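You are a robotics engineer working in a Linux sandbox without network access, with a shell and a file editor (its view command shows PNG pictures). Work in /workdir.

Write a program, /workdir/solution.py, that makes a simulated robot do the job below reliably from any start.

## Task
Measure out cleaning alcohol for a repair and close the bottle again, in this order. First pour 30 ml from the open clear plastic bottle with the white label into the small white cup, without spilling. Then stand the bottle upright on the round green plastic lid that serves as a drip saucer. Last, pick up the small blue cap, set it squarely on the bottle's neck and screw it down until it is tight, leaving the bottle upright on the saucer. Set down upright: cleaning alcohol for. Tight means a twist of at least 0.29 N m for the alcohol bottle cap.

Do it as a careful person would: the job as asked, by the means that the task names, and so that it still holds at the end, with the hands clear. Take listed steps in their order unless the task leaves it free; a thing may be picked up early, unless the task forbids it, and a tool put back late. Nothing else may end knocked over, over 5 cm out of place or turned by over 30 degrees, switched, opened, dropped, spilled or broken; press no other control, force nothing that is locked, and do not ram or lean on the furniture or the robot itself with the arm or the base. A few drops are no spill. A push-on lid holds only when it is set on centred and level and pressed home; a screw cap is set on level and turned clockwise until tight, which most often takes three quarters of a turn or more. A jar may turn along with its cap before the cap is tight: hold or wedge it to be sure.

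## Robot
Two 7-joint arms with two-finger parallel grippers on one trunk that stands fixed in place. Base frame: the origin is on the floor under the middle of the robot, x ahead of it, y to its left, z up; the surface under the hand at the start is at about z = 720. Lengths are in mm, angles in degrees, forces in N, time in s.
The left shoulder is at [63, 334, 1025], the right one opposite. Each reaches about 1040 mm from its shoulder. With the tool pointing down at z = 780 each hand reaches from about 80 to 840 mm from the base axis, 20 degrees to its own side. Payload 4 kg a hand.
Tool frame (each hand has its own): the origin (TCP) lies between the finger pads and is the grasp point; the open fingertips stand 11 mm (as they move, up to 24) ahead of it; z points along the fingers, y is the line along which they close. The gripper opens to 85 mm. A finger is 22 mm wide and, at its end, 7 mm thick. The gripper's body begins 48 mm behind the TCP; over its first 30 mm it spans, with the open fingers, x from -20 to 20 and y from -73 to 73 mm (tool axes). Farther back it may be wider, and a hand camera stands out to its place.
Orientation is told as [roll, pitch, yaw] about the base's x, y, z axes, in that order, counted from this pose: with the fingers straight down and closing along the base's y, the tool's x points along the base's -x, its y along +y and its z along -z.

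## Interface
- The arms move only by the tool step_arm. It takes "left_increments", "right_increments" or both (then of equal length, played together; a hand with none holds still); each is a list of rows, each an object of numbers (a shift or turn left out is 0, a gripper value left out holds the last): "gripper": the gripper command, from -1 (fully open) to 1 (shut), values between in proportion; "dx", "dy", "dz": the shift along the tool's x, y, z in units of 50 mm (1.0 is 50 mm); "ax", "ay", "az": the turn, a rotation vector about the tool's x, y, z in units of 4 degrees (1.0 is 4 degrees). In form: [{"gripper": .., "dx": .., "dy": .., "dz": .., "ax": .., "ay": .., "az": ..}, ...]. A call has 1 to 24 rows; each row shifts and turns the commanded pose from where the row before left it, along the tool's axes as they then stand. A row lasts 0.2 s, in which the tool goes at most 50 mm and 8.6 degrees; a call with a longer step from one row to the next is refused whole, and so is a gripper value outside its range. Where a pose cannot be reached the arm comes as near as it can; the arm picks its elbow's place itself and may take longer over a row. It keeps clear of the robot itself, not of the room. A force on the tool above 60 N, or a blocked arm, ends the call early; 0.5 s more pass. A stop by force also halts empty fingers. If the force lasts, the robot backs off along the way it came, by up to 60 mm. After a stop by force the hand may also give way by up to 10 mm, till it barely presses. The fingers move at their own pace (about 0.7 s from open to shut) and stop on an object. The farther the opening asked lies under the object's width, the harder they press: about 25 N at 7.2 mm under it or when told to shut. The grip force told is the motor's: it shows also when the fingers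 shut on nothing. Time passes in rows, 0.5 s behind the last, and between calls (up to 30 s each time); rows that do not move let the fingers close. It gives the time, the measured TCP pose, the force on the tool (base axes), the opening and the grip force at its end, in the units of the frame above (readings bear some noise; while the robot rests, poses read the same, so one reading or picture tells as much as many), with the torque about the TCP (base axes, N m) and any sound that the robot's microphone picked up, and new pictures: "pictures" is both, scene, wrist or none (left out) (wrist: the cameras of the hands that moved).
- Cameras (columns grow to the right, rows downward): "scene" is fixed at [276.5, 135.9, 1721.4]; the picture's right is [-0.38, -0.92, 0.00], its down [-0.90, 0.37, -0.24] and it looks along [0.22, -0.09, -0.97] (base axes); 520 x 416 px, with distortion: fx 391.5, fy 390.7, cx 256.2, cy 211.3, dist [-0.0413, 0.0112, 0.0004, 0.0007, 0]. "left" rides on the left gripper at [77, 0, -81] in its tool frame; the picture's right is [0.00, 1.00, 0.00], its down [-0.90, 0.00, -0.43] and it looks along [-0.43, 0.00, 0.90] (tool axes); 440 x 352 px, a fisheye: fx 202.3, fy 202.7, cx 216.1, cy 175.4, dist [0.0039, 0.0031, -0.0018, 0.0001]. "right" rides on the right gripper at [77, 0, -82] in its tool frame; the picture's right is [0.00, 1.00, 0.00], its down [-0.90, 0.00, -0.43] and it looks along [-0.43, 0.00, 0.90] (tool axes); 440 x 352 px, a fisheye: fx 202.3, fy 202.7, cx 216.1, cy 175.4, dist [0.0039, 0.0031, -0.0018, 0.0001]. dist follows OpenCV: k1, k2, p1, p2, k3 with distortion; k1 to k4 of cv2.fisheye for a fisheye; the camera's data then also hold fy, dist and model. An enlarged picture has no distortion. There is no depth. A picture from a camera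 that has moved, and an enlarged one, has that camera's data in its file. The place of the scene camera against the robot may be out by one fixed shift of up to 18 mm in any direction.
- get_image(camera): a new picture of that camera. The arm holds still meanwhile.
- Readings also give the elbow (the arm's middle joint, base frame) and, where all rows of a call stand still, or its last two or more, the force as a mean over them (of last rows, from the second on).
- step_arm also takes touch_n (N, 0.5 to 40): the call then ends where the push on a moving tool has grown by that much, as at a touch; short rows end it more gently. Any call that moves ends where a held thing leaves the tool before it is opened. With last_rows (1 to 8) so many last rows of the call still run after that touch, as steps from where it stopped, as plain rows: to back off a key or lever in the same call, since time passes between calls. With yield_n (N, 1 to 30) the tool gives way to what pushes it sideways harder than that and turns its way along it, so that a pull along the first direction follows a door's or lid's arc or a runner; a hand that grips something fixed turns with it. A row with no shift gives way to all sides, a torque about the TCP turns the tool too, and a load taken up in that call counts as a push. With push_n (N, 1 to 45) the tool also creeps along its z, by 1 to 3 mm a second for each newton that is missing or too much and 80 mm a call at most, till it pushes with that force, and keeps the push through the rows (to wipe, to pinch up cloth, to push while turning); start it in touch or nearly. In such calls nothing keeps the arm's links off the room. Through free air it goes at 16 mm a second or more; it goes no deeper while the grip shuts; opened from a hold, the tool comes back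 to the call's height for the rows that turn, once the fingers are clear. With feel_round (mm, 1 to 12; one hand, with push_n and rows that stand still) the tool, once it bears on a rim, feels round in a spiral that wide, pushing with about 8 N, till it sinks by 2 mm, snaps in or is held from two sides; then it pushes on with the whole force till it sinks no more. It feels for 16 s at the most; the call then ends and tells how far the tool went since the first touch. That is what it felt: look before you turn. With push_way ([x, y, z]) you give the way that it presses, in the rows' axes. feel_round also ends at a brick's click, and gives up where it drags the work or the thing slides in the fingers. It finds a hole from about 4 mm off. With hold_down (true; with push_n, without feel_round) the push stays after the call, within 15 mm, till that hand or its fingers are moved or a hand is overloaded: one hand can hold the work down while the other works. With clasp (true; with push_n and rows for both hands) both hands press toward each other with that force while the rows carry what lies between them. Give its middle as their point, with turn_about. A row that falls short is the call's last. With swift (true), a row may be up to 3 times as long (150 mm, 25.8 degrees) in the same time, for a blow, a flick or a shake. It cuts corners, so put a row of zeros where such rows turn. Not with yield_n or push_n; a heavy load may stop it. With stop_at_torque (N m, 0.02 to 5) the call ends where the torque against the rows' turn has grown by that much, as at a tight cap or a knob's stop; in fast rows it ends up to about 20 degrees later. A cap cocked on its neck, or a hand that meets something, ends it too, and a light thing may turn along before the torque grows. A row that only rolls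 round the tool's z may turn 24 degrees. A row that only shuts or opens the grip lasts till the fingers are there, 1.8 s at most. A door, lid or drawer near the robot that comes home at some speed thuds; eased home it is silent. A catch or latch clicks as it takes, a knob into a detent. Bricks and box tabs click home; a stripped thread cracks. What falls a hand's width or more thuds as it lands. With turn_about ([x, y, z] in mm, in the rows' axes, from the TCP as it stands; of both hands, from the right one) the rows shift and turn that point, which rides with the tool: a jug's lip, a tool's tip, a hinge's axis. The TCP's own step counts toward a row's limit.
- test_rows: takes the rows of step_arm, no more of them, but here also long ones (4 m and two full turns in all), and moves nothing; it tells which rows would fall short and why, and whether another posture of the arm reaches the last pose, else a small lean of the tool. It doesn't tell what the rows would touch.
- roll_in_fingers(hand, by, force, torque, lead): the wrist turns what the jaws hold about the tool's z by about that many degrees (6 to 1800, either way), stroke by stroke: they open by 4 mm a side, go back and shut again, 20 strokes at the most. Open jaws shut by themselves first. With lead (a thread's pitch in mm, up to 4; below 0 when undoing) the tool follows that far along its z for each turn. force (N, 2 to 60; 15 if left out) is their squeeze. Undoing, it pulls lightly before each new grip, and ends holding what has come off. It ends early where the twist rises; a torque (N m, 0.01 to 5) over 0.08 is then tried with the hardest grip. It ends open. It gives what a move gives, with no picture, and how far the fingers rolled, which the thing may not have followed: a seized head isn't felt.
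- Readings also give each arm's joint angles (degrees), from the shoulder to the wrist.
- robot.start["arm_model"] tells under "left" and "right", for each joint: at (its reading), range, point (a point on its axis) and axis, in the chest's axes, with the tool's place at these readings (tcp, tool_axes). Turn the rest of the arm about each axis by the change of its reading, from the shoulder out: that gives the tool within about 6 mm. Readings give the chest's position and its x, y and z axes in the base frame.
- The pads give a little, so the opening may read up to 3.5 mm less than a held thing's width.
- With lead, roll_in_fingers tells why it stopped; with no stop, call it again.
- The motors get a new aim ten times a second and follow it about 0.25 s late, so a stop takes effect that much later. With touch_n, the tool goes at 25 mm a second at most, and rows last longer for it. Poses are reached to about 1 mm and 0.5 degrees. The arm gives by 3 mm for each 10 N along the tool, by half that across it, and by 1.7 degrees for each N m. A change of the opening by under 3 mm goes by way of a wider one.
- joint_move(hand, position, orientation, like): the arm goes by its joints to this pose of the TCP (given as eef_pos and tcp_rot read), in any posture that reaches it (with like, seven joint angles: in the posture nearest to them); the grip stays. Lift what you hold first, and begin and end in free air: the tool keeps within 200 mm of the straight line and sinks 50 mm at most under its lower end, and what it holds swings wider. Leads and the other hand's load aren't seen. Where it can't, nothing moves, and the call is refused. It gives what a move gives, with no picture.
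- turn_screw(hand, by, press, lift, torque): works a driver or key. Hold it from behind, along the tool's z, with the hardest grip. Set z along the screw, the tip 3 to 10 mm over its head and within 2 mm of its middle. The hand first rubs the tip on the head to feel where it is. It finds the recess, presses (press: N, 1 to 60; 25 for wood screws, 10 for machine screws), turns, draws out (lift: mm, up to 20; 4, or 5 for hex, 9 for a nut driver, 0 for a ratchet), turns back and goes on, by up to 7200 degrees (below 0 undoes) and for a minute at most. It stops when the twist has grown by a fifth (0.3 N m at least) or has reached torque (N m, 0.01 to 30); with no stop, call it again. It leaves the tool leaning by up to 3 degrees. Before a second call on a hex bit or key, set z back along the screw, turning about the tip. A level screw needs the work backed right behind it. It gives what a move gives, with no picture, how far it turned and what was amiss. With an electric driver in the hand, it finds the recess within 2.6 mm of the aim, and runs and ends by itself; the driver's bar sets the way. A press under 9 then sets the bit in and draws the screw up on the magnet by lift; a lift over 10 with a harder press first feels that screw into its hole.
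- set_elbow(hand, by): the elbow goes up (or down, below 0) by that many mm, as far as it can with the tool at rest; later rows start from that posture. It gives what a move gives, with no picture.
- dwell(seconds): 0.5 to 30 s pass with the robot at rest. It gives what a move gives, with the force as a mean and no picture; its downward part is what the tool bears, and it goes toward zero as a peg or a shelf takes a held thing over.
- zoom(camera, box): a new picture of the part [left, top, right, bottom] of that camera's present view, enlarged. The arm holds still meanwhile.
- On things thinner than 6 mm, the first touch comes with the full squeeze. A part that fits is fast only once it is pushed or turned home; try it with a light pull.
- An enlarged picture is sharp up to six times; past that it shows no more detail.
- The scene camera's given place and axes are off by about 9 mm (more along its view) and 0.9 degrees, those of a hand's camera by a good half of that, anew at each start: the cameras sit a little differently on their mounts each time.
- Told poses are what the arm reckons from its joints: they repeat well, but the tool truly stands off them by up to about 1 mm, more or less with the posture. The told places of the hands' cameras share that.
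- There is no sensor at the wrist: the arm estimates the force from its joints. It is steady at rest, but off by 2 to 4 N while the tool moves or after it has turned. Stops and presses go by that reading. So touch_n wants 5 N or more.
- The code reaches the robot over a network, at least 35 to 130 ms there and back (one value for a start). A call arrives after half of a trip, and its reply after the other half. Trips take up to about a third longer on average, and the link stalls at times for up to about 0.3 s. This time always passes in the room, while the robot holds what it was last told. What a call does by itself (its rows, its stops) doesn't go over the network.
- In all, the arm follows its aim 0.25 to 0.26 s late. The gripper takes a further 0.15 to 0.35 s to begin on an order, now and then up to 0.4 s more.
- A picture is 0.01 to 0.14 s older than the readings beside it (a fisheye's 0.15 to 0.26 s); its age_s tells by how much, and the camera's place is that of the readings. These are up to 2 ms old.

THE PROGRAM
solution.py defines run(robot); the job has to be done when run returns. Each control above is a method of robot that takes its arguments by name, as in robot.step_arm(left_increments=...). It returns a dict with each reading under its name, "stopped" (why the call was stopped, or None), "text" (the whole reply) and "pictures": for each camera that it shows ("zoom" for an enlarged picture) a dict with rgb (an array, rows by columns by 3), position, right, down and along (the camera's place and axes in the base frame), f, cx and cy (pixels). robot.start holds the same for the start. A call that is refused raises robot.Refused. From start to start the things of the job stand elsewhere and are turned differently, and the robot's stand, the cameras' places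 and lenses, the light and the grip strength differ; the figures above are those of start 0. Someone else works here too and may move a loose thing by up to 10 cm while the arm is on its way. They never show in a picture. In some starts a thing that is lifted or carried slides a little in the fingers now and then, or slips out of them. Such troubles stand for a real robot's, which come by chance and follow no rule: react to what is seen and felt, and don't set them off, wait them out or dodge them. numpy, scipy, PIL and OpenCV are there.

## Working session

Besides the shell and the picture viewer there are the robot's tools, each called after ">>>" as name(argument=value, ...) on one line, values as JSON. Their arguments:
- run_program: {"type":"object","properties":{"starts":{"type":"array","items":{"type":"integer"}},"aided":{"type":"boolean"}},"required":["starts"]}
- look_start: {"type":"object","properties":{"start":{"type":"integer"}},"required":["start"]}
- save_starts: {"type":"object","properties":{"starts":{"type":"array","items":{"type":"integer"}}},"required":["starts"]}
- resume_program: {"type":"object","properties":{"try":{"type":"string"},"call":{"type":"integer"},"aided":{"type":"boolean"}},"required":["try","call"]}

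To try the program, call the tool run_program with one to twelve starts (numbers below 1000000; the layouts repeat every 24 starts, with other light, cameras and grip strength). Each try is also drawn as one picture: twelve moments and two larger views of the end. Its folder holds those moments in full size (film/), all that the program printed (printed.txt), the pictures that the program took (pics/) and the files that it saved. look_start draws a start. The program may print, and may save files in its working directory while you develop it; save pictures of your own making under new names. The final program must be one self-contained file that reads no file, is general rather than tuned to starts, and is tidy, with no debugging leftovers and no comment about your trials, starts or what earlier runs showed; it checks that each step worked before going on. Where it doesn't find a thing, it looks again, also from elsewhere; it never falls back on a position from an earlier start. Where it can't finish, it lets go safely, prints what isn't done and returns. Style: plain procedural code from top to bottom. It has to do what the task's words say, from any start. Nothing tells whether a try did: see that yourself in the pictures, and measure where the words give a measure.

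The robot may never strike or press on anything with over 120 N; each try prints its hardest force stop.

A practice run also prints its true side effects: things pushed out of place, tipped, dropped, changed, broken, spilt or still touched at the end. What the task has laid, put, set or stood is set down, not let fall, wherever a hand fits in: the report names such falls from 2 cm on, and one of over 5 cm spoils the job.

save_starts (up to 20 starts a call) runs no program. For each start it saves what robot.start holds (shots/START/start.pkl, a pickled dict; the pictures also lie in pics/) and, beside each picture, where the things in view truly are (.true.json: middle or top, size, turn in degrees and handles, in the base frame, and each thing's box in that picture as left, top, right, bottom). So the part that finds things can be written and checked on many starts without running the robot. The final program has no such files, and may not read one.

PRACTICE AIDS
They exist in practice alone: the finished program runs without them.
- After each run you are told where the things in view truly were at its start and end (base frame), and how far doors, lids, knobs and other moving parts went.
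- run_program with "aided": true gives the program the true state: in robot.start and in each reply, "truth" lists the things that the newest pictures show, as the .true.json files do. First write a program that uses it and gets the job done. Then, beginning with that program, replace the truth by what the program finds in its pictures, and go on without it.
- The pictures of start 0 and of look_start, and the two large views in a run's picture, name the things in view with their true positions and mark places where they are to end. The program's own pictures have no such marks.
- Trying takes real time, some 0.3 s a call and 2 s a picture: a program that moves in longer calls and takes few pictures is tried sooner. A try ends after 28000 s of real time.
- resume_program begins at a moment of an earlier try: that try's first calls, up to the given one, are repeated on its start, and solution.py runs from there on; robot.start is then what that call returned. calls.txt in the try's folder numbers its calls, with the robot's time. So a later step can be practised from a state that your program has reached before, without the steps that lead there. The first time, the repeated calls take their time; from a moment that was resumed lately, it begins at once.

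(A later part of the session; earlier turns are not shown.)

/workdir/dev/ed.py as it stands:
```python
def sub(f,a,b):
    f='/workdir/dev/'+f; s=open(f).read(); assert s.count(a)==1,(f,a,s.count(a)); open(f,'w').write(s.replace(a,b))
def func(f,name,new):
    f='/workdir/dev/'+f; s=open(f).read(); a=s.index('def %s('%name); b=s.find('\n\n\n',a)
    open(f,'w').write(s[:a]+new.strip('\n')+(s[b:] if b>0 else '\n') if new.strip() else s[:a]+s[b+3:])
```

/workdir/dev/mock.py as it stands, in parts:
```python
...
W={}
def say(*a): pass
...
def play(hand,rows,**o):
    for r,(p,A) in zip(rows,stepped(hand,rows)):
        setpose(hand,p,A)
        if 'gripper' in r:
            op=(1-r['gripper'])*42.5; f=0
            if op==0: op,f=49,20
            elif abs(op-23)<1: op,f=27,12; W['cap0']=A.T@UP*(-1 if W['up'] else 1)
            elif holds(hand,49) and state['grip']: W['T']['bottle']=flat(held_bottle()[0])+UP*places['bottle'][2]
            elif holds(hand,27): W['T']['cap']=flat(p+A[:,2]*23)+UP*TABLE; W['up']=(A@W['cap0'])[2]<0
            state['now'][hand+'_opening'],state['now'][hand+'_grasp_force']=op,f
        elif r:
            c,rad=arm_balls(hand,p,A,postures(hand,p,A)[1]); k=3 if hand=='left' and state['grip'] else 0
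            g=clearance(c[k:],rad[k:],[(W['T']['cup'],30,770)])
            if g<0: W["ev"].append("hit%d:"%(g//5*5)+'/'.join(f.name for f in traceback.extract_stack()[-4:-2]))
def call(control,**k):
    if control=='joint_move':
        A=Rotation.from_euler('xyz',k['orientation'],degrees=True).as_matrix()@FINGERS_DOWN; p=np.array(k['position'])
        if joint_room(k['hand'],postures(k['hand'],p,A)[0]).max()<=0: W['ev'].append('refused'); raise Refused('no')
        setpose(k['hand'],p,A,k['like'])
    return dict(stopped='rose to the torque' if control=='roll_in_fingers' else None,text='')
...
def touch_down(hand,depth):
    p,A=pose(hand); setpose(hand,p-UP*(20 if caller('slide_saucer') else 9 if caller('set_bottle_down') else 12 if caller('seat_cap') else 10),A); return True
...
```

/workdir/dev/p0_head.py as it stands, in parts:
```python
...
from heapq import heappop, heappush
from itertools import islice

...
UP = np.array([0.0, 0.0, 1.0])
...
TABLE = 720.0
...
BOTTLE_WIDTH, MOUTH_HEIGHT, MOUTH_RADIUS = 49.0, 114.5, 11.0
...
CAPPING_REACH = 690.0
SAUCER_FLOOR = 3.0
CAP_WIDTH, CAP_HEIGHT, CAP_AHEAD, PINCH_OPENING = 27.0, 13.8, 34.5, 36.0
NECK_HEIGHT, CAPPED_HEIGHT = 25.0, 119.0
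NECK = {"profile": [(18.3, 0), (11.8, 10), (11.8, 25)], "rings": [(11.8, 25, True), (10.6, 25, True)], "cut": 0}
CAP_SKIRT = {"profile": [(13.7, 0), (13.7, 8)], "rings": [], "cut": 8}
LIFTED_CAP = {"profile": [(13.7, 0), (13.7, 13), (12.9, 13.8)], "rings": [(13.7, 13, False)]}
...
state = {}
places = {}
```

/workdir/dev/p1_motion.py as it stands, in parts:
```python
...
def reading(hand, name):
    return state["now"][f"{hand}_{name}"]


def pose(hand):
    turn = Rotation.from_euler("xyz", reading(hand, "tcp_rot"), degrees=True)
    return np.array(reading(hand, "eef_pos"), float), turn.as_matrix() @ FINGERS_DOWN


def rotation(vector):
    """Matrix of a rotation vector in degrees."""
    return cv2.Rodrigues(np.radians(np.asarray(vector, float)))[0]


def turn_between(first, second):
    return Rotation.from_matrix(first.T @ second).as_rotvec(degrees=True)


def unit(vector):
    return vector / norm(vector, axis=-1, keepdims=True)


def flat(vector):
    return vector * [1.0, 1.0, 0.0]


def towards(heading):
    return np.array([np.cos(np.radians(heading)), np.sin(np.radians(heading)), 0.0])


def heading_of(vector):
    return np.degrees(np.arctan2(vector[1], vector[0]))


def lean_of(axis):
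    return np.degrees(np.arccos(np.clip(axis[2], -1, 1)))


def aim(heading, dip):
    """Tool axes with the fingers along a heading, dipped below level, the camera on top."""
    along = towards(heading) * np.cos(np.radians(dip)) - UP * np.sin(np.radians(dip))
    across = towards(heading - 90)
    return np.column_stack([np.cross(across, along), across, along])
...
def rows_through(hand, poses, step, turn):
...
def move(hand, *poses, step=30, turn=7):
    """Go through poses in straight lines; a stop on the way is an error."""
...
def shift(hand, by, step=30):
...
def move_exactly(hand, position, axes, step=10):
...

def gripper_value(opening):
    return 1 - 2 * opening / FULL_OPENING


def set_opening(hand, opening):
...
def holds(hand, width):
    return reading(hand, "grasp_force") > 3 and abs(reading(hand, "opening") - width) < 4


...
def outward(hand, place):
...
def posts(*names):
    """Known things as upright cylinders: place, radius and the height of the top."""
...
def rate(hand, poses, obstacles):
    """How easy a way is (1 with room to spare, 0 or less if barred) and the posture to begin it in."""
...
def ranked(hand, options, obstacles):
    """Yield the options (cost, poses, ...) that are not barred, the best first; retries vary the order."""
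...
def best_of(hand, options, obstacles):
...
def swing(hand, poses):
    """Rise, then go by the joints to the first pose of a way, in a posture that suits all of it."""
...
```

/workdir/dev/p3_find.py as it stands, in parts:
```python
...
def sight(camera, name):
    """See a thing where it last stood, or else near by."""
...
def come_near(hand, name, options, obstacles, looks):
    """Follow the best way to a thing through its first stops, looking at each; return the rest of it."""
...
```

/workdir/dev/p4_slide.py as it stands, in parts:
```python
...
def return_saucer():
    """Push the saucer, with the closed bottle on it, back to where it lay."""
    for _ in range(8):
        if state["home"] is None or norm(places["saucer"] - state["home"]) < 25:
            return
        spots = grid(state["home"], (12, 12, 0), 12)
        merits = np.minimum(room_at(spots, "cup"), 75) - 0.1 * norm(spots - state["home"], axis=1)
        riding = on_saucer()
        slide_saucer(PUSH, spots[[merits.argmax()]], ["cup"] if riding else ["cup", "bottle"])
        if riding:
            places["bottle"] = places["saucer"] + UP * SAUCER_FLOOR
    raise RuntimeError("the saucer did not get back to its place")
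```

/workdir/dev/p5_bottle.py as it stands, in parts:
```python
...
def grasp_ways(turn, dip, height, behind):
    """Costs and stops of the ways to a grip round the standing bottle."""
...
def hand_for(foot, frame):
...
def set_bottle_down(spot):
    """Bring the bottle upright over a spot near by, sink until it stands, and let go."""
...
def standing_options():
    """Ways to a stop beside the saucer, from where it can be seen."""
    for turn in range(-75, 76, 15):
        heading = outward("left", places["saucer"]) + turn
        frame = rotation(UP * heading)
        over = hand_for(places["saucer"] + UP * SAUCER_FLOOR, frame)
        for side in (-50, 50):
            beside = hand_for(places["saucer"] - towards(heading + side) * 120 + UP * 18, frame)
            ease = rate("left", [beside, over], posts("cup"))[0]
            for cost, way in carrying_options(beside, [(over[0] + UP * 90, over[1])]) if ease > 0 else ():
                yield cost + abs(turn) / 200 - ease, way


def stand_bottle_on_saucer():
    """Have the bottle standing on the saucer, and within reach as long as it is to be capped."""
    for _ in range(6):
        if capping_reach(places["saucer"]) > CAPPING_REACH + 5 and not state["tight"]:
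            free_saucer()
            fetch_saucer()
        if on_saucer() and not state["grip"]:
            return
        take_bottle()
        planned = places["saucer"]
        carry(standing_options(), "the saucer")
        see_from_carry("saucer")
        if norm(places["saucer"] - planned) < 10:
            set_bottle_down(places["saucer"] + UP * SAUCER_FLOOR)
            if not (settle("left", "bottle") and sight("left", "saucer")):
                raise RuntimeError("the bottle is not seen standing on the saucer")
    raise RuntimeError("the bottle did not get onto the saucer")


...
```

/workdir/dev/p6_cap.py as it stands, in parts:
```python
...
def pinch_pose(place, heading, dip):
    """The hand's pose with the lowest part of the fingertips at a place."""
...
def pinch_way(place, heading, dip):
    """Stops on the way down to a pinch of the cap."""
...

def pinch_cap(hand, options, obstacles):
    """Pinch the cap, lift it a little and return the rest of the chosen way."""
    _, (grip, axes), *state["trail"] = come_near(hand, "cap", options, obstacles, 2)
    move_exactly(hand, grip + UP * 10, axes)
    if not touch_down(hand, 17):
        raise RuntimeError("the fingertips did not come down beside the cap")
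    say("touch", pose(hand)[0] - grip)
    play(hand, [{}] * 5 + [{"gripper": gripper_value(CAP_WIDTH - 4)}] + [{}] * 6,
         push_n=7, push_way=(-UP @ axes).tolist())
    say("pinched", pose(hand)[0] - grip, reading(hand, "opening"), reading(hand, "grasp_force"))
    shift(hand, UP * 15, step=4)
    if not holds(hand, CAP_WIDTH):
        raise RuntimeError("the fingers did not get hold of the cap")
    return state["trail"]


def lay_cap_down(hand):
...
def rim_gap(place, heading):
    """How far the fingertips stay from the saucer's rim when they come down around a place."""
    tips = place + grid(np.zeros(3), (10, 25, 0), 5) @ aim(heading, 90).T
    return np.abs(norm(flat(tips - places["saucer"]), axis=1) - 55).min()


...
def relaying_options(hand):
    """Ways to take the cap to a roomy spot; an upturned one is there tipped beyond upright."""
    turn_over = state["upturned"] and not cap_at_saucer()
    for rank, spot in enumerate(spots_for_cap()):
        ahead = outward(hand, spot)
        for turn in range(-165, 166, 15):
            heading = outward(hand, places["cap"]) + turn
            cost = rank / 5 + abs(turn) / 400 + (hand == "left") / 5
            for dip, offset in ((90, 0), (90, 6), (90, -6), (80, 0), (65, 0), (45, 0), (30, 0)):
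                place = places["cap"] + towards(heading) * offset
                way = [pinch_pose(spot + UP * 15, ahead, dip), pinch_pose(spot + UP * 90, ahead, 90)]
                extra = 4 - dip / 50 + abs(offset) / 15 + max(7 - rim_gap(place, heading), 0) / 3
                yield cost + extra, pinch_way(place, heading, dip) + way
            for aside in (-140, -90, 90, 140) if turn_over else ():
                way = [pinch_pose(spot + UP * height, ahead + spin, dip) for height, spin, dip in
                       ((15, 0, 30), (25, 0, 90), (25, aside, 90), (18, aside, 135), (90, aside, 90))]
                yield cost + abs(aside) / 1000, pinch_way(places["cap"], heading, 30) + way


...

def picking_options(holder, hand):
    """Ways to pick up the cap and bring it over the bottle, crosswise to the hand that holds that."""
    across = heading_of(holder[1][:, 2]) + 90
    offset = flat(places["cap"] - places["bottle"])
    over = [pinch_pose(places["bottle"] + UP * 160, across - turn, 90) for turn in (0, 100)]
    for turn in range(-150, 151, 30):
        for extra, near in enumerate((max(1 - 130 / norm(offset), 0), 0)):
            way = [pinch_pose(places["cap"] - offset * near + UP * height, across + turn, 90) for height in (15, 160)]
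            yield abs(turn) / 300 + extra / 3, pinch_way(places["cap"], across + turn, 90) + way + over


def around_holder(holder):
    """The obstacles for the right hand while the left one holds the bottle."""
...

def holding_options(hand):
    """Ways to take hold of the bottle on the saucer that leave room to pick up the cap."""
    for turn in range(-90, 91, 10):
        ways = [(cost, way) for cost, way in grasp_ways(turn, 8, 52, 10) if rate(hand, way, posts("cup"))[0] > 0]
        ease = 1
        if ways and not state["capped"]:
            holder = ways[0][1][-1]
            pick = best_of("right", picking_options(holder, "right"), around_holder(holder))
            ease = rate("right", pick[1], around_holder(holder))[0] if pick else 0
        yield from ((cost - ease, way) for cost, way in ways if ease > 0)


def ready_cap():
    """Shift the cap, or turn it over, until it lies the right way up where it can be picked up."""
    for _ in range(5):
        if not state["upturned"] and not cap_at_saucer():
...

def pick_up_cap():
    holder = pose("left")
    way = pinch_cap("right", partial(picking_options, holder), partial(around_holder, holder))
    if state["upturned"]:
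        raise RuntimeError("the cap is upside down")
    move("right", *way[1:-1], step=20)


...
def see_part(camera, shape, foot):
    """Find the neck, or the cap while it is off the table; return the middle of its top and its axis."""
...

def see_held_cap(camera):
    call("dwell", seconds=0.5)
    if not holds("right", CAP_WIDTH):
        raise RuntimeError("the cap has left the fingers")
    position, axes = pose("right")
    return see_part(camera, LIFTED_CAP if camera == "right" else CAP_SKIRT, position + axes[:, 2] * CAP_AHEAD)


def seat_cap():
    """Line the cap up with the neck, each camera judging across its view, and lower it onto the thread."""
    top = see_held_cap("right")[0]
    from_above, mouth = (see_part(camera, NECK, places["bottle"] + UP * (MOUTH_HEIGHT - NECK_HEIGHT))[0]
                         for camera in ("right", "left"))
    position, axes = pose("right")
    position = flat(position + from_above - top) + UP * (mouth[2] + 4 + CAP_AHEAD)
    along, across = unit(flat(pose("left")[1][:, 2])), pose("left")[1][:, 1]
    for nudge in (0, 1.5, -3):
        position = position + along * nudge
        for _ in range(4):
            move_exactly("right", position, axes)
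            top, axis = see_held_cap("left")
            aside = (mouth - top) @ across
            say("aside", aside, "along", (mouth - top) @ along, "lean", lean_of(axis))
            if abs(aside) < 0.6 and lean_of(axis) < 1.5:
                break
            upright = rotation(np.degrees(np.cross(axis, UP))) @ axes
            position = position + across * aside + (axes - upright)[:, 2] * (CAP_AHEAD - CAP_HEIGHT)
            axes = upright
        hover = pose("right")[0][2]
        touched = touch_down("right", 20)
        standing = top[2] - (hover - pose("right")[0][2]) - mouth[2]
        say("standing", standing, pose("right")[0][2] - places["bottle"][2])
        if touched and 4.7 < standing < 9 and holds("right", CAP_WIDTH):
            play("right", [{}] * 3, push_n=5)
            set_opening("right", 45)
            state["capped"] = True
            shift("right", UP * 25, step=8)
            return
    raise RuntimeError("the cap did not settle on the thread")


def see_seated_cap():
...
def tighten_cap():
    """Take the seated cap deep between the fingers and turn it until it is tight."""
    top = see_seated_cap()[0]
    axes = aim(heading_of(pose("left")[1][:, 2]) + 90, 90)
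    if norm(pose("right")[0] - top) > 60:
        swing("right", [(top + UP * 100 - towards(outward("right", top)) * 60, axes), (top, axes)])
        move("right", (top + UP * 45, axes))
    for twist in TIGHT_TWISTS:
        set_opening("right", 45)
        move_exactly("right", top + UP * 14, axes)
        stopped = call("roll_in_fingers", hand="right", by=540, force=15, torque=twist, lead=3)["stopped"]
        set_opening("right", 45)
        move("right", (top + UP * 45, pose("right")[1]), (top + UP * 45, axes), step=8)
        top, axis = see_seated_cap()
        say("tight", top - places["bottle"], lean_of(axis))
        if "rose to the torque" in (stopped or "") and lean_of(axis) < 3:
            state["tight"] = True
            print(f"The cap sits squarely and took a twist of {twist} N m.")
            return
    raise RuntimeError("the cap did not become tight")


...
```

```bash
cd /workdir; cp -r dev /tmp/dev_before_tilt; cat > /tmp/e.py <<'E'
exec(open('/workdir/dev/ed.py').read())
sub('p0_head.py','''SAUCER_FLOOR = 3.0
CAP_WIDTH, CAP_HEIGHT, CAP_AHEAD, PINCH_OPENING = 27.0, 13.8, 34.5, 36.0
''','''SAUCER_FLOOR, RIM_RADIUS = 3.0, 54.5
# The bottle stands a little off the saucer's middle, which leaves room for a finger inside the rim.
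BOTTLE_STAND = np.array([-2.0, 6.0, SAUCER_FLOOR])
CAP_WIDTH, CAP_HEIGHT, PINCH_OPENING = 27.0, 13.8, 36.0
# The dip of the hand that brings the cap, and how far its fingertips then reach below the cap's top.
CAP_DIP, CAP_DEPTH = 40, 9.0
''')
sub('p1_motion.py','reading(hand, "grasp_force") > 3 and','reading(hand, "grasp_force") > 0.6 and')
sub('p5_bottle.py','set_bottle_down(places["saucer"] + UP * SAUCER_FLOOR)','set_bottle_down(places["saucer"] + BOTTLE_STAND)')
sub('p5_bottle.py','hand_for(places["saucer"] + UP * SAUCER_FLOOR, frame)','hand_for(places["saucer"] + BOTTLE_STAND, frame)')
sub('p4_slide.py','places["bottle"] = places["saucer"] + UP * SAUCER_FLOOR','places["bottle"] = places["saucer"] + BOTTLE_STAND')
func('p6_cap.py','pinch_cap','''
def pinch_cap(hand, options, obstacles):
    """Pinch the cap, lightly since its flat edge is easily squeezed out; lift it and return the rest of the way."""
    for _ in range(4):
        set_opening(hand, PINCH_OPENING)
        _, (grip, axes), *state["trail"] = come_near(hand, "cap", options, obstacles, 2)
        move_exactly(hand, grip + UP * 10, axes)
        if not touch_down(hand, 17):
            raise RuntimeError("the fingertips did not come down beside the cap")
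        say("touch", pose(hand)[0] - grip)
        press(hand, 7, [{}] * 4 + [{"gripper": gripper_value(CAP_WIDTH - 1)}] + [{}] * 5)
        say("pinched", pose(hand)[0] - grip, reading(hand, "opening"), reading(hand, "grasp_force"))
        if not play(hand, rows_through(hand, [(grip + UP * 17, axes)], 4, 1)) and holds(hand, CAP_WIDTH):
            return state["trail"]
    raise RuntimeError("the fingers did not get hold of the cap")
''')
sub('p1_motion.py','''def gripper_value(opening):''','''def press(hand, force, rows):
    play(hand, rows, push_n=force, push_way=(-UP @ pose(hand)[1]).tolist())


def gripper_value(opening):''')
sub('p6_cap.py','axis=1) - 55).min()','axis=1) - RIM_RADIUS).min()')
sub('p6_cap.py','''            for dip, offset in ((90, 0), (90, 6), (90, -6), (80, 0), (65, 0), (45, 0), (30, 0)):''',
'''            for dip, offset in ((45, 0), (30, 0), (65, 0), (90, 0), (90, 6), (90, -6)):''')
sub('p6_cap.py','extra = 4 - dip / 50 + abs(offset) / 15','extra = 2 + abs(dip - 45) / 150 + abs(offset) / 15')
func('p6_cap.py','picking_options','''
def at_rim(heading, side, outside, height):
    """The hand's pose with the cap over the saucer's rim, or outside it, to one side of the bottle."""
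    place = places["saucer"] + towards(heading + side * 120) * (RIM_RADIUS + outside)
    return pinch_pose(place + UP * height, heading, CAP_DIP)


def picking_options(holder, hand):
    """Ways to pick up the cap and take it past the saucer's rim to the neck, crosswise to the holding hand."""
    obstacles, picks, ends = around_holder(holder), [], []
    for turn in range(-120, 121, 15):
        picks.append((abs(turn) / 300, pinch_way(places["cap"], outward(hand, places["cap"]) + turn, CAP_DIP)))
    for turn in range(-30, 46, 15):
        heading = heading_of(holder[1][:, 2]) + 90 + turn
        before = [pinch_pose(places["bottle"] - towards(heading) * back + UP * 140, heading, CAP_DIP)
                  for back in (60, 0)]
        ends += [(abs(turn) / 150 + side / 3, [*(at_rim(heading, side, 35, up) for up in (15, 143)), *before])
                 for side in (-1, 1)]
    for (cost, pick), (extra, end) in product(*(ranked(hand, part, obstacles) for part in (picks, ends))):
        yield cost + extra + norm(turn_between(pick[-1][1], end[0][1])) / 300, pick + end


def screwing_way(holder, top):
    """Stops on the way down over the cap, and the end of a stroke of the wrist."""
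    heading = heading_of(holder[1][:, 2]) + 90
    return [(top + UP * 100 - towards(outward("right", top)) * 60, aim(heading, 90)),
            *((top + UP * 45, aim(heading - turn, 90)) for turn in (0, 100))]
''')
func('p6_cap.py','holding_options','''
def holding_options(hand):
    """Ways to take hold of the bottle on the saucer that leave room to fetch the cap and to turn it."""
    for turn in range(-90, 91, 10):
        ways = list(ranked(hand, grasp_ways(turn, 8, 52, 10), posts("cup")))
        if ways:
            cost, way = ways[0]
            obstacles = around_holder(way[-1])
            ease = rate("right", screwing_way(way[-1], places["bottle"] + UP * CAPPED_HEIGHT), obstacles)[0]
            if ease > 0 and not state["capped"]:
                pick = best_of("right", picking_options(way[-1], "right"), obstacles)
                cost, ease = (cost + pick[0], min(ease, rate("right", pick[1], obstacles)[0])) if pick else (0, 0)
            if ease > 0:
                yield cost - ease, way
''')
func('p6_cap.py','pick_up_cap','''
def deepen_grip():
    """Press the cap on the saucer's rim, so that it slides well up between the pads, and squeeze it."""
    position, axes = pose("right")
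    if not sight("right", "saucer"):
        raise RuntimeError("the right camera does not show the saucer")
    over = at_rim(heading_of(axes[:, 2]), np.sign((places["saucer"] - position) @ axes[:, 1]), 0, 14)
    move_exactly("right", *over)
    touched = touch_down("right", 14)
    say("rim", pose("right")[0] - over[0])
    press("right", 18, [{}] * 6 + [{"gripper": gripper_value(CAP_WIDTH - 4.1)}] + [{}] * 4)
    say("pressed", pose("right")[0] - over[0], reading("right", "opening"), reading("right", "grasp_force"))
    sunk = over[0][2] - pose("right")[0][2]
    move_exactly("right", *over, step=4)
    move("right", (position, axes), step=12)
    if not (touched and sunk > 9 and holds("right", CAP_WIDTH)) or lean_of(see_held_cap("right")[1]) > 10:
        raise RuntimeError("the cap did not slide squarely up between the fingers")


def pick_up_cap():
    holder = pose("left")
    way = pinch_cap("right", partial(picking_options, holder), partial(around_holder, holder))
    if state["upturned"]:
        raise RuntimeError("the cap is upside down")
    move("right", way[1], step=15)
    deepen_grip()
    move("right", *way[2:-1], step=20)
''')
func('p6_cap.py','see_held_cap','''
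def held_cap_top():
    position, axes = pose("right")
    return position + axes @ [-11, 0, 23] + UP * CAP_DEPTH


def see_held_cap(camera):
    call("dwell", seconds=0.5)
    if not holds("right", CAP_WIDTH):
        raise RuntimeError("the cap has left the fingers")
    return see_part(camera, LIFTED_CAP if camera == "right" else CAP_SKIRT, held_cap_top() - UP * CAP_HEIGHT)
''')
func('p6_cap.py','seat_cap','''
def seat_cap():
    """Line the cap up with the neck, each camera judging across its view, and lower it onto the thread."""
    top = see_held_cap("right")[0]
    from_above, mouth = (see_part(camera, NECK, places["bottle"] + UP * (MOUTH_HEIGHT - NECK_HEIGHT))[0]
                         for camera in ("right", "left"))
    say("seen", top - held_cap_top(), from_above - mouth)
    position, axes = pose("right")
    position += flat(from_above - top) + UP * (mouth[2] + 4 + CAP_HEIGHT - held_cap_top()[2])
    along, across = unit(flat(pose("left")[1][:, 2])), pose("left")[1][:, 1]
    for nudge in (0, 1.5, -3, 4.5, -6):
        position = position + along * nudge
        for _ in range(4):
            move_exactly("right", position, axes)
            top, axis = see_held_cap("left")
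            aside = (mouth - top) @ across
            say("aside", aside, "along", (mouth - top) @ along, "lean", lean_of(axis), top - held_cap_top())
            if abs(aside) < 0.6 and lean_of(axis) < 1.5:
                break
            righting = rotation(np.degrees(np.cross(axis, UP)))
            position, axes = top + across * aside + righting @ (position - top), righting @ axes
        hover = pose("right")[0][2]
        touched = touch_down("right", 20)
        standing = top[2] - (hover - pose("right")[0][2]) - mouth[2]
        say("standing", standing, held_cap_top() - places["bottle"])
        if touched and 4.7 < standing < 8.5 and holds("right", CAP_WIDTH):
            press("right", 5, [{}] * 3)
            set_opening("right", 45)
            state["capped"] = True
            shift("right", UP * 25, step=8)
            return
    raise RuntimeError("the cap did not settle on the thread")
''')
sub('p6_cap.py','''    axes = aim(heading_of(pose("left")[1][:, 2]) + 90, 90)
    if norm(pose("right")[0] - top) > 60:
        swing("right", [(top + UP * 100 - towards(outward("right", top)) * 60, axes), (top, axes)])
        move("right", (top + UP * 45, axes))
''','''    way = screwing_way(pose("left"), top)
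    axes = way[0][1]
    swing("right", way)
    move("right", way[1])
''')
sub('p0_head.py','from itertools import islice','from itertools import islice, product')
sub('mock.py',"elif abs(op-23)<1: op,f=27,12; W['cap0']","elif abs(op-23)<1: op,f=27,12\n            elif abs(op-26)<1: op,f=27,12; W['cap0']")
sub('mock.py',"W['T']['cap']=flat(p+A[:,2]*23)+UP*TABLE","W['T']['cap']=flat(p+A@[-11*np.sign(A[2,0].round(1)),0,23])+UP*TABLE")
E
python3 /tmp/e.py; echo " deepen_grip pinch_cap" >> dev/traced.txt; (OMP_NUM_THREADS=1 timeout 560 python3 dev/mock.py none "[1]" "range(12)" > /tmp/m1.txt &  OMP_NUM_THREADS=1 timeout 560 python3 dev/mock.py none "[2]" "range(12,24)" > /tmp/m2.txt; wait); cat /tmp/m1.txt /tmp/m2.txt | cut -c1-220; grep -n ">> close_bottle" runs/028_start*/log.txt | head
```

```text
ok   0 1 8s pullR[660 -40] pushL[749  25] 
ok   1 1 10s pullR[640   0] pushL[773  86] 
ok   2 1 6s pullL[ 720 -220] pushR[927  73] 
ok   3 1 3s  
ok   4 1 10s pullR[ 700 -140] pushL[ 727 -170] pushR[ 754 -100] 
ok   5 1 8s pullR[620  20] pushR[702 171] 
ok   6 1 12s pullL[680 -80] pushL[732 -47] pushR[757 -29] pushL[987 182] 
ok   7 1 8s  
ok   8 1 5s pullR[767 -42] pullL[679  29] pullL[500 -60] pushR[ 842 -182] 
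ok   9 1 6s pullR[ 720 -240] pushR[ 801 -182] pushL[ 883 -228] 
ok   10 1 9s pullL[620  20] pushL[845  36] 
ok   11 1 6s pullL[600  60] pushL[833 223] 
ok   12 2 8s pullR[680 -80] pushL[828   3] 
ok   13 2 7s  
ok   14 2 6s  
ok   15 2 6s  
ok   16 2 10s pullL[660 -40] pushL[ 793 -166] 
ok   17 2 3s  
ok   18 2 6s pullR[540 120] pushR[769 106] 
ok   19 2 8s pullL[680 -80] pushL[741 -84] 
ok   20 2 10s pullR[600  40] pushR[841 -41] 
ok   21 2 4s  
ok   22 2 8s pullL[640   0] pushL[861  19] 
ok   23 2 7s pullR[680 -80] pushL[862 -50] 
runs/028_start11/log.txt:173:[220 241s] >> close_bottle
runs/028_start11/log.txt:217:[302 338s] >> close_bottle
runs/028_start11/log.txt:237:[319 370s] >> close_bottle
runs/028_start11/log.txt:257:[336 402s] >> close_bottle
runs/028_start11/log.txt:275:[352 434s] >> close_bottle
runs/028_start11/log.txt:295:[369 466s] >> close_bottle
runs/028_start11/log.txt:315:[386 498s] >> close_bottle
runs/028_start6/log.txt:152:[201 243s] >> close_bottle
runs/028_start6/log.txt:184:[248 312s] >> close_bottle
runs/028_start9/log.txt:154:[207 237s] >> close_bottle
```

```bash
cd /workdir; ls dev runs | head -100; cat dev/build.sh; wc -l dev/p*.py
```

```text
dev:
begin.py
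build.sh
core.py
dbg.py
ed.py
level.py
lib0.py
mock.py
mont.py
p0_head.py
p1_motion.py
p2_vision.py
p3_find.py
p4_slide.py
p5_bottle.py
p6_cap.py
p7_main.py
resume.py
shapefit.py
show.py
sum.sh
t1.py
t2.py
t3.py
t4.py
t5.py
t6.py
tail.py
traced.txt

runs:
003_start0
004_start0
005_start0
006_start0
007_start0
008_start0
009_start0
010_start0
011_start0
012_start0
013_start0
013_start23
013_start5
013_start6
014_start0
014_start13
014_start20
014_start3
014_start5
014_start6
015_start0
015_start3
015_start5
016_start0
016_start5
017_start0
018_start0
019_start0
020_start0
021_start0
022_start0
023_start0
024_start0
025_start0
026_start0
026_start1
027_start0
028_start11
028_start2
028_start6
028_start9
029_start15
030_start11
031_start11
032_start1
032_start11
033_start0
033_start11
033_start2
033_start22
034_start14
034_start3
035_start14
035_start21
036_start11
036_start14
037_start0
037_start14
037_start2
037_start22
#!/bin/bash
# usage: build.sh            -> final file
#        build.sh dbg [test] -> with logging (and a test's own run)
cd /workdir
cat dev/p[0-9]_*.py > solution.py
if [ "$1" = dbg ]; then
  [ -n "$2" ] && cat "$2" >> solution.py
  echo "TRACED = '''$(cat dev/traced.txt)'''" >> solution.py
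  cat dev/dbg.py >> solution.py
fi
python3 -m py_compile solution.py && wc -l solution.py
   83 dev/p0_head.py
  285 dev/p1_motion.py
  169 dev/p2_vision.py
  276 dev/p3_find.py
   89 dev/p4_slide.py
  278 dev/p5_bottle.py
  290 dev/p6_cap.py
   63 dev/p7_main.py
 1533 total
```

```bash
cd /workdir; cat dev/p0_head.py dev/p1_motion.py
```

```text
"""Pour 30 ml of alcohol into the cup, stand the bottle on the saucer and screw its cap tight."""
from functools import partial
from heapq import heappop, heappush
from itertools import islice, product

import cv2
import numpy as np
from numpy.linalg import norm
from scipy.ndimage import gaussian_filter1d, map_coordinates
from scipy.optimize import least_squares
from scipy.spatial.transform import Rotation

UP = np.array([0.0, 0.0, 1.0])
FINGERS_DOWN = np.diag([-1.0, 1.0, -1.0])
TABLE = 720.0
TABLE_MIDDLE = np.array([680.0, 60.0, TABLE])
TABLE_REACH = (440, 440)
TRAVEL_HEIGHT = TABLE + 230
FULL_OPENING = 85.0
TRUNK_CORNER = np.array([205.0, 420.0, 900.0])
SIDE_LIMITS = (-640.0, 760.0)
# Balls in the tool frame (x, y, z, radius) that cover a finger, open and shut, and the rest of the
# hand from its camera's line of sight to the wrist.
OPEN_FINGER = np.array([(0, 47, 0, 13), (0, 55, -42, 19), (0, 50, -80, 19)], float)
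SHUT_FINGER = np.array([(0, 5, 15, 13), (0, 22, -28, 19), (0, 42, -72, 19)], float)
HAND_BALLS = np.array([
    (42, 0, -28, 14), (0, 0, -70, 24), (80, 0, -104, 22), (-42, 0, -106, 22), (0, 0, -135, 40),
    (58, 25, -157, 24), (58, -25, -157, 24), (0, 0, -195, 40), (0, 0, -250, 44), (0, 0, -310, 52)], float)
# The outline of an open fingertip as its camera sees it, in the tool frame.
FINGERTIP = np.array([(10.2, 49, 9.1), (10.2, 42.6, 9.1), (6.5, 42.6, 11), (-6.5, 42.6, 11),
                      (-9.7, 42.6, 9.7), (-11, 42.6, 6.5), (-11, 42.6, -22)])
BOTTLE_BALLS = np.array([(-40, 0, 14, 27), (0, 0, 3, 25), (42, 0, -8, 14)], float)
SIZES = {"bottle": (25, 115), "cup": (30, 50), "saucer": (56, 9), "cap": (13.5, 3)}
# Round things: a profile of (radius, height), and rings that show all round or on the near side only.
SHAPES = {
    "bottle": {"profile": [(24.8, 0), (24.8, 79.3), (11.8, 99.5), (11.8, 114.5)],
               "rings": [(11.8, 114.5, True), (10.8, 114.5, True), (25.1, 64, True), (25.1, 18.2, False)]},
    "cup": {"profile": [(24, 0), (30, 50)], "rings": [(30, 50, True), (28, 50, True)]},
    "saucer": {"profile": [(55.7, 0), (55.7, 8.3)], "rings": []},
    "cap": {"profile": [(13.7, 0), (13.7, 2.2), (12.9, 3)], "rings": []}}
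# A patch of each thing: its height and radius, and its blueness and greenness beside the table's.
PATCHES = {"bottle": (80, 21, (0.19, 0.105)), "cup": (50, 25, (0.16, 0.055)),
           "saucer": (5, 50, (-0.06, 0.13)), "cap": (3, 11, (0.7, 0.33))}
LEAST_SCORES = {"bottle": 0.42, "cup": 0.42, "saucer": 0.5, "cap": 0.75}
# Poses from which the left hand looks over the table (x, y, z, heading, dip); mirrored for the right.
LOOKOUTS = [(420, 150, 1020, 0, 70), (520, 230, 950, -75, 50), (700, 120, 950, -10, 55), (520, 60, 950, 55, 70)]
MOUNT_PLAY = np.array([4, 4, 8, 0.5, 0.5, 0.5])
BOTTLE_WIDTH, MOUTH_HEIGHT, MOUTH_RADIUS = 49.0, 114.5, 11.0
CUP_INSIDE, CUP_FLOOR = ((0, 50), (22, 28)), 2.0
# Ways to a grip round the bottle, a roomy and a steep one: how far behind and above it the hand stops.
APPROACHES = [((105, 90), (55, 10), (0, 0)), ((36, 110), (33, 10), (0, 0))]
# Ways to carry the bottle: the height of its foot, and a detour towards the shoulder and to the side.
CARRY_WAYS = [(18, 0, 0), (18, 130, 0), (18, -150, 0), (18, 0, 130), (18, 0, -130), (18, 260, 0), (18, -300, 0),
              (42, 0, 0), (90, 0, 0), (90, -250, 0)]
# The lip's way in pouring: the bottle's tilt, and the lip's distance from the cup's axis and its height.
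LIP_WAY = np.array([(0, 100, 133), (25, 58, 134), (45, 24, 116), (65, 2, 91), (78, 0, 75), (95, 0, 64)], float)
DOSE = 30.0
# The tilt at which the bottle begins to run, and the ml that each further degree lets out.
FLOW_TILT, FLOW_PER_DEGREE = 80.2, 4.75
# Strokes that slide the saucer, from inside its rim or from behind: the opening, the fingertips' lead
# and lift, their first and last distance from the saucer's middle, and the dips of the hand.
PULL = {"opening": 14, "lead": 24, "lift": 1.5, "offsets": (25, 46), "dips": (55, 45, 36, 28)}
PUSH = {"opening": 85, "lead": 11, "lift": 3.0, "offsets": (55, 38), "dips": (35, 50, 29)}
CAPPING_REACH = 690.0
SAUCER_FLOOR, RIM_RADIUS = 3.0, 54.5
# The bottle stands a little off the saucer's middle, which leaves room for a finger inside the rim.
BOTTLE_STAND = np.array([-2.0, 6.0, SAUCER_FLOOR])
CAP_WIDTH, CAP_HEIGHT, PINCH_OPENING = 27.0, 13.8, 36.0
# The dip of the hand that brings the cap, and how far its fingertips then reach below the cap's top.
CAP_DIP, CAP_DEPTH = 40, 9.0
NECK_HEIGHT, CAPPED_HEIGHT = 25.0, 119.0
NECK = {"profile": [(18.3, 0), (11.8, 10), (11.8, 25)], "rings": [(11.8, 25, True), (10.6, 25, True)], "cut": 0}
CAP_SKIRT = {"profile": [(13.7, 0), (13.7, 8)], "rings": [], "cut": 8}
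LIFTED_CAP = {"profile": [(13.7, 0), (13.7, 13), (12.9, 13.8)], "rings": [(13.7, 13, False)]}
UPTURNED_CAP = {"profile": [(13.7, 0.5), (13.7, 14)], "rings": [(11.9, 14, True)]}
CAPPED_BOTTLE = {"profile": [(24.8, 0), (24.8, 79.3), (11.8, 99.5), (13.7, 105), (13.7, 118.5)],
                 "rings": [(25.1, 64, True), (25.1, 18.2, False)]}
TIGHT_TWISTS = (0.42, 0.37, 0.33)
ATTEMPTS = 8
state = {}
places = {}


# ---------------------------------------------------------------- readings and moves

def call(control, **arguments):
    """Run one control of the robot and keep its readings."""
    reply = getattr(state["robot"], control)(**arguments)
    if "left_eef_pos" in reply:
        state["now"] = reply
    return reply


def reading(hand, name):
    return state["now"][f"{hand}_{name}"]


def pose(hand):
    turn = Rotation.from_euler("xyz", reading(hand, "tcp_rot"), degrees=True)
    return np.array(reading(hand, "eef_pos"), float), turn.as_matrix() @ FINGERS_DOWN


def rotation(vector):
    """Matrix of a rotation vector in degrees."""
    return cv2.Rodrigues(np.radians(np.asarray(vector, float)))[0]


def turn_between(first, second):
    return Rotation.from_matrix(first.T @ second).as_rotvec(degrees=True)


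def unit(vector):
    return vector / norm(vector, axis=-1, keepdims=True)


def flat(vector):
    return vector * [1.0, 1.0, 0.0]


def towards(heading):
    return np.array([np.cos(np.radians(heading)), np.sin(np.radians(heading)), 0.0])


def heading_of(vector):
    return np.degrees(np.arctan2(vector[1], vector[0]))


def lean_of(axis):
    return np.degrees(np.arccos(np.clip(axis[2], -1, 1)))


def aim(heading, dip):
    """Tool axes with the fingers along a heading, dipped below level, the camera on top."""
    along = towards(heading) * np.cos(np.radians(dip)) - UP * np.sin(np.radians(dip))
    across = towards(heading - 90)
    return np.column_stack([np.cross(across, along), across, along])


def subdivide(poses, step, turn):
    """The way through some poses, in pieces of at most step mm and turn degrees."""
    way = [poses[0]]
    for (p0, axes0), (p1, axes1) in zip(poses, poses[1:]):
        spin = turn_between(axes0, axes1)
        count = int(np.ceil(max(norm(p1 - p0) / step, norm(spin) / turn, 1)))
        way += [(p0 + (p1 - p0) * i / count, axes0 @ rotation(spin * i / count))
                for i in range(1, count + 1)]
    return way


def rows_through(hand, poses, step, turn):
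    way = subdivide([pose(hand), *poses], step, turn)
    rows = []
    for (p0, axes0), (p1, axes1) in zip(way, way[1:]):
        values = np.r_[axes0.T @ (p1 - p0) / 50, turn_between(axes0, axes1) / 4]
        rows.append(dict(zip(("dx", "dy", "dz", "ax", "ay", "az"), values.tolist())))
    return rows


def rows_in_reach(hand, rows):
    return "fall short" not in call("test_rows", **{f"{hand}_increments": rows})["text"]


def in_reach(hand, poses):
    return rows_in_reach(hand, rows_through(hand, poses, 2000, 180))


def play(hand, rows, **options):
    return call("step_arm", **{f"{hand}_increments": rows}, **options)["stopped"]


def move(hand, *poses, step=30, turn=7):
    """Go through poses in straight lines; a stop on the way is an error."""
    rows = rows_through(hand, poses, step, turn)
    for first in range(0, len(rows), 24):
        if not rows_in_reach(hand, rows[first:first + 24]):
            raise RuntimeError(f"the {hand} arm cannot follow its way")
        stopped = play(hand, rows[first:first + 24])
        if stopped:
            raise RuntimeError(stopped)


def shift(hand, by, step=30):
    position, axes = pose(hand)
    move(hand, (position + by, axes), step=step)


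def move_exactly(hand, position, axes, step=10):
    for _ in range(4):
        move(hand, (position, axes), step=step, turn=3)
        if norm(pose(hand)[0] - position) < 0.8:
            break


def touch_down(hand, depth):
    """Sink slowly by at most depth; tell whether something was met."""
    position, axes = pose(hand)
    rows = rows_through(hand, [(position - UP * depth, axes)], max(1.0, depth / 23), 1)
    if not rows_in_reach(hand, rows):
        raise RuntimeError(f"the {hand} arm cannot sink any further")
    return play(hand, rows, touch_n=6) is not None


def press(hand, force, rows):
    play(hand, rows, push_n=force, push_way=(-UP @ pose(hand)[1]).tolist())


def gripper_value(opening):
    return 1 - 2 * opening / FULL_OPENING


def set_opening(hand, opening):
    play(hand, [{"gripper": gripper_value(opening)}, {}, {}])


def holds(hand, width):
    return reading(hand, "grasp_force") > 0.6 and abs(reading(hand, "opening") - width) < 4


# ---------------------------------------------------------------- choosing postures and ways

def shoulder(hand):
    points = np.array(state["robot"].start["arm_model"][hand]["point"])
    return np.r_[points[0, :2], points[1, 2]] + state["now"]["chest position"]


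def outward(hand, place):
    return heading_of(place - shoulder(hand))


def postures(hand, position, axes):
    """The two elbow-up sets of joint angles for a tool pose, and the elbow's place."""
    model = state["robot"].start["arm_model"][hand]
    joints = np.array([*model["point"][1::2], model["tcp"]])
    upper, fore, tool = norm(np.diff(joints, axis=0), axis=1)
    wrist = position - axes[:, 2] * tool - shoulder(hand)
    bend = np.arccos(np.clip((wrist @ wrist - upper ** 2 - fore ** 2) / (2 * upper * fore), -1, 1))
    slope = lean_of(unit(wrist)) - np.degrees(np.arctan2(fore * np.sin(bend), upper + fore * np.cos(bend)))
    heading, bend = heading_of(wrist), np.degrees(bend)
    rest = aim(heading, slope + bend - 90).T @ axes
    sense = -model["axis"][0][2]
    angles = [[-sense * heading, slope, 0, bend, sense * heading_of(-flip * rest[:, 2]),
               flip * lean_of(rest[2]), sense * heading_of(flip * rest[2] * [1, -1, 1])]
              for flip in (1, -1)]
    return np.array(angles), shoulder(hand) + aim(heading, slope - 90)[:, 2] * upper


def joint_way(solutions):
    """The joint angles along a way, from each of the two postures in which it may begin."""
    way = [solutions[0]]
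    for both in solutions[1:]:
        changes = (both - way[-1][:, None] + 180) % 360 - 180
        way.append(way[-1] + changes[[0, 1], norm(changes, axis=2).argmin(axis=1)])
    return np.array(way)


def joint_room(hand, angles):
    """Degrees between joint angles and the nearest of their limits."""
    low, high = np.array(state["robot"].start["arm_model"][hand]["range"]).T
    return np.minimum(angles - low, high - angles).min(axis=-1)


def posts(*names):
    """Known things as upright cylinders: place, radius and the height of the top."""
    return [(places[name], SIZES[name][0], places[name][2] + SIZES[name][1])
            for name in names if name in places]


def arm_balls(hand, position, axes, elbow):
    """Centres and radii of balls that cover a hand, the bottle if it is carried, and the forearm."""
    load = [BOTTLE_BALLS] if hand == "left" and state["grip"] else []
    finger = SHUT_FINGER + (OPEN_FINGER - SHUT_FINGER) * (1 if load else reading(hand, "opening") / FULL_OPENING)
    balls = np.vstack([*load, finger, finger * [1, -1, 1, 1], HAND_BALLS])
    centres = position + balls[:, :3] @ axes.T
    return np.vstack([centres, np.linspace(centres[-1], elbow, 5)]), np.r_[balls[:, 3], [50] * 5]


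def clearance(centres, radii, obstacles):
    """Smallest gap of some balls to the obstacles, the trunk and the sides of the table."""
    gaps = [norm(np.maximum(np.abs(centres) - TRUNK_CORNER, 0), axis=1),
            centres[:, 1] - SIDE_LIMITS[0], SIDE_LIMITS[1] - centres[:, 1]]
    for place, radius, top in obstacles:
        gaps.append(np.hypot(np.maximum(norm(flat(centres - place), axis=1) - radius, 0),
                             np.maximum(centres[:, 2] - top, 0)))
    return (np.array(gaps) - radii).min()


def rate(hand, poses, obstacles):
    """How easy a way is (1 with room to spare, 0 or less if barred) and the posture to begin it in."""
    way = subdivide(poses, 60, 25)
    solved = [postures(hand, *stop) for stop in way]
    angles = joint_way([both for both, _ in solved])
    first, room = angles[0], joint_room(hand, angles).min(axis=0)
    gaps = [clearance(*arm_balls(hand, *stop, elbow), obstacles) for stop, (_, elbow) in zip(way, solved)]
    least_room, least_gap = 5, 3
    if np.allclose(poses[0][0], pose(hand)[0]):
        best = np.argmin(norm(first - reading(hand, "joint angles"), axis=1))
        least_room, least_gap = min(least_room, joint_room(hand, first[best]) - 2), min(least_gap, gaps[0] - 2)
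    else:
        best = np.argmax(np.minimum(room, 30) - 0.01 * np.abs(first[:, [4, 6]]).max(axis=1))
    return min((room[best] - least_room) / 25, (min(gaps) - least_gap) / 30, 1), first[best]


def ranked(hand, options, obstacles):
    """Yield the options (cost, poses, ...) that are not barred, the best first; retries vary the order."""
    dice, waiting = np.random.default_rng(state["retry"]), []
    for cost, count, option in sorted((option[0] + dice.uniform(0, state["retry"] / 10), count, option)
                                      for count, option in enumerate(options)):
        while waiting and waiting[0][0] <= cost - 1:
            yield heappop(waiting)[2]
        ease = rate(hand, option[1], obstacles)[0]
        if ease > 0:
            heappush(waiting, (cost - ease, count, option))
    yield from (entry[2] for entry in sorted(waiting))


def best_of(hand, options, obstacles):
    return next(ranked(hand, options, obstacles), None)


def handiest(options, obstacles, purpose):
    """The hand that has the cheapest of some options free."""
    offers = {hand: best_of(hand, options(hand), obstacles) for hand in ("right", "left")}
    if not any(offers.values()):
        raise RuntimeError(f"there is no free way to {purpose}")
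    return min((hand for hand in offers if offers[hand]), key=lambda hand: offers[hand][0])


def aloft(position, axes):
    """The pose at travel height from which a hand comes down to the given one."""
    slant = max(lean_of(axes[:, 2]) - 155, 0)
    return flat(position) + UP * max(position[2], TRAVEL_HEIGHT), axes @ rotation([0, slant, 0])


def rise(hand):
    """Go up to travel height, drawing the hand in where the arm is too short for that."""
    position, axes = pose(hand)
    if position[2] < TRAVEL_HEIGHT - 15:
        goals = [aloft(position - towards(outward(hand, position)) * back, axes) for back in (0, 60, 120)]
        move(hand, next((goal for goal in goals if in_reach(hand, [goal])), goals[0]))


def swing(hand, poses):
    """Rise, then go by the joints to the first pose of a way, in a posture that suits all of it."""
    rise(hand)
    for stops in ([poses], [[rest_pose(hand)], poses]):
        try:
            for way in stops:
                position, axes = way[0]
                angles = Rotation.from_matrix(axes @ FINGERS_DOWN).as_euler("xyz", degrees=True)
                reply = call("joint_move", hand=hand, position=position.tolist(),
                             orientation=angles.tolist(), like=rate(hand, way, [])[1].tolist())
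                if reply["stopped"]:
                    raise RuntimeError(reply["stopped"])
            return
        except state["robot"].Refused:
            continue
    move(hand, poses[0])


def rest_pose(hand):
    return flat(shoulder(hand)) * [1, 1.3, 0] + [400, 0, 1020], aim(0, 65)


def park(hand):
    if norm(pose(hand)[0] - rest_pose(hand)[0]) > 20:
        swing(hand, [rest_pose(hand)])
```

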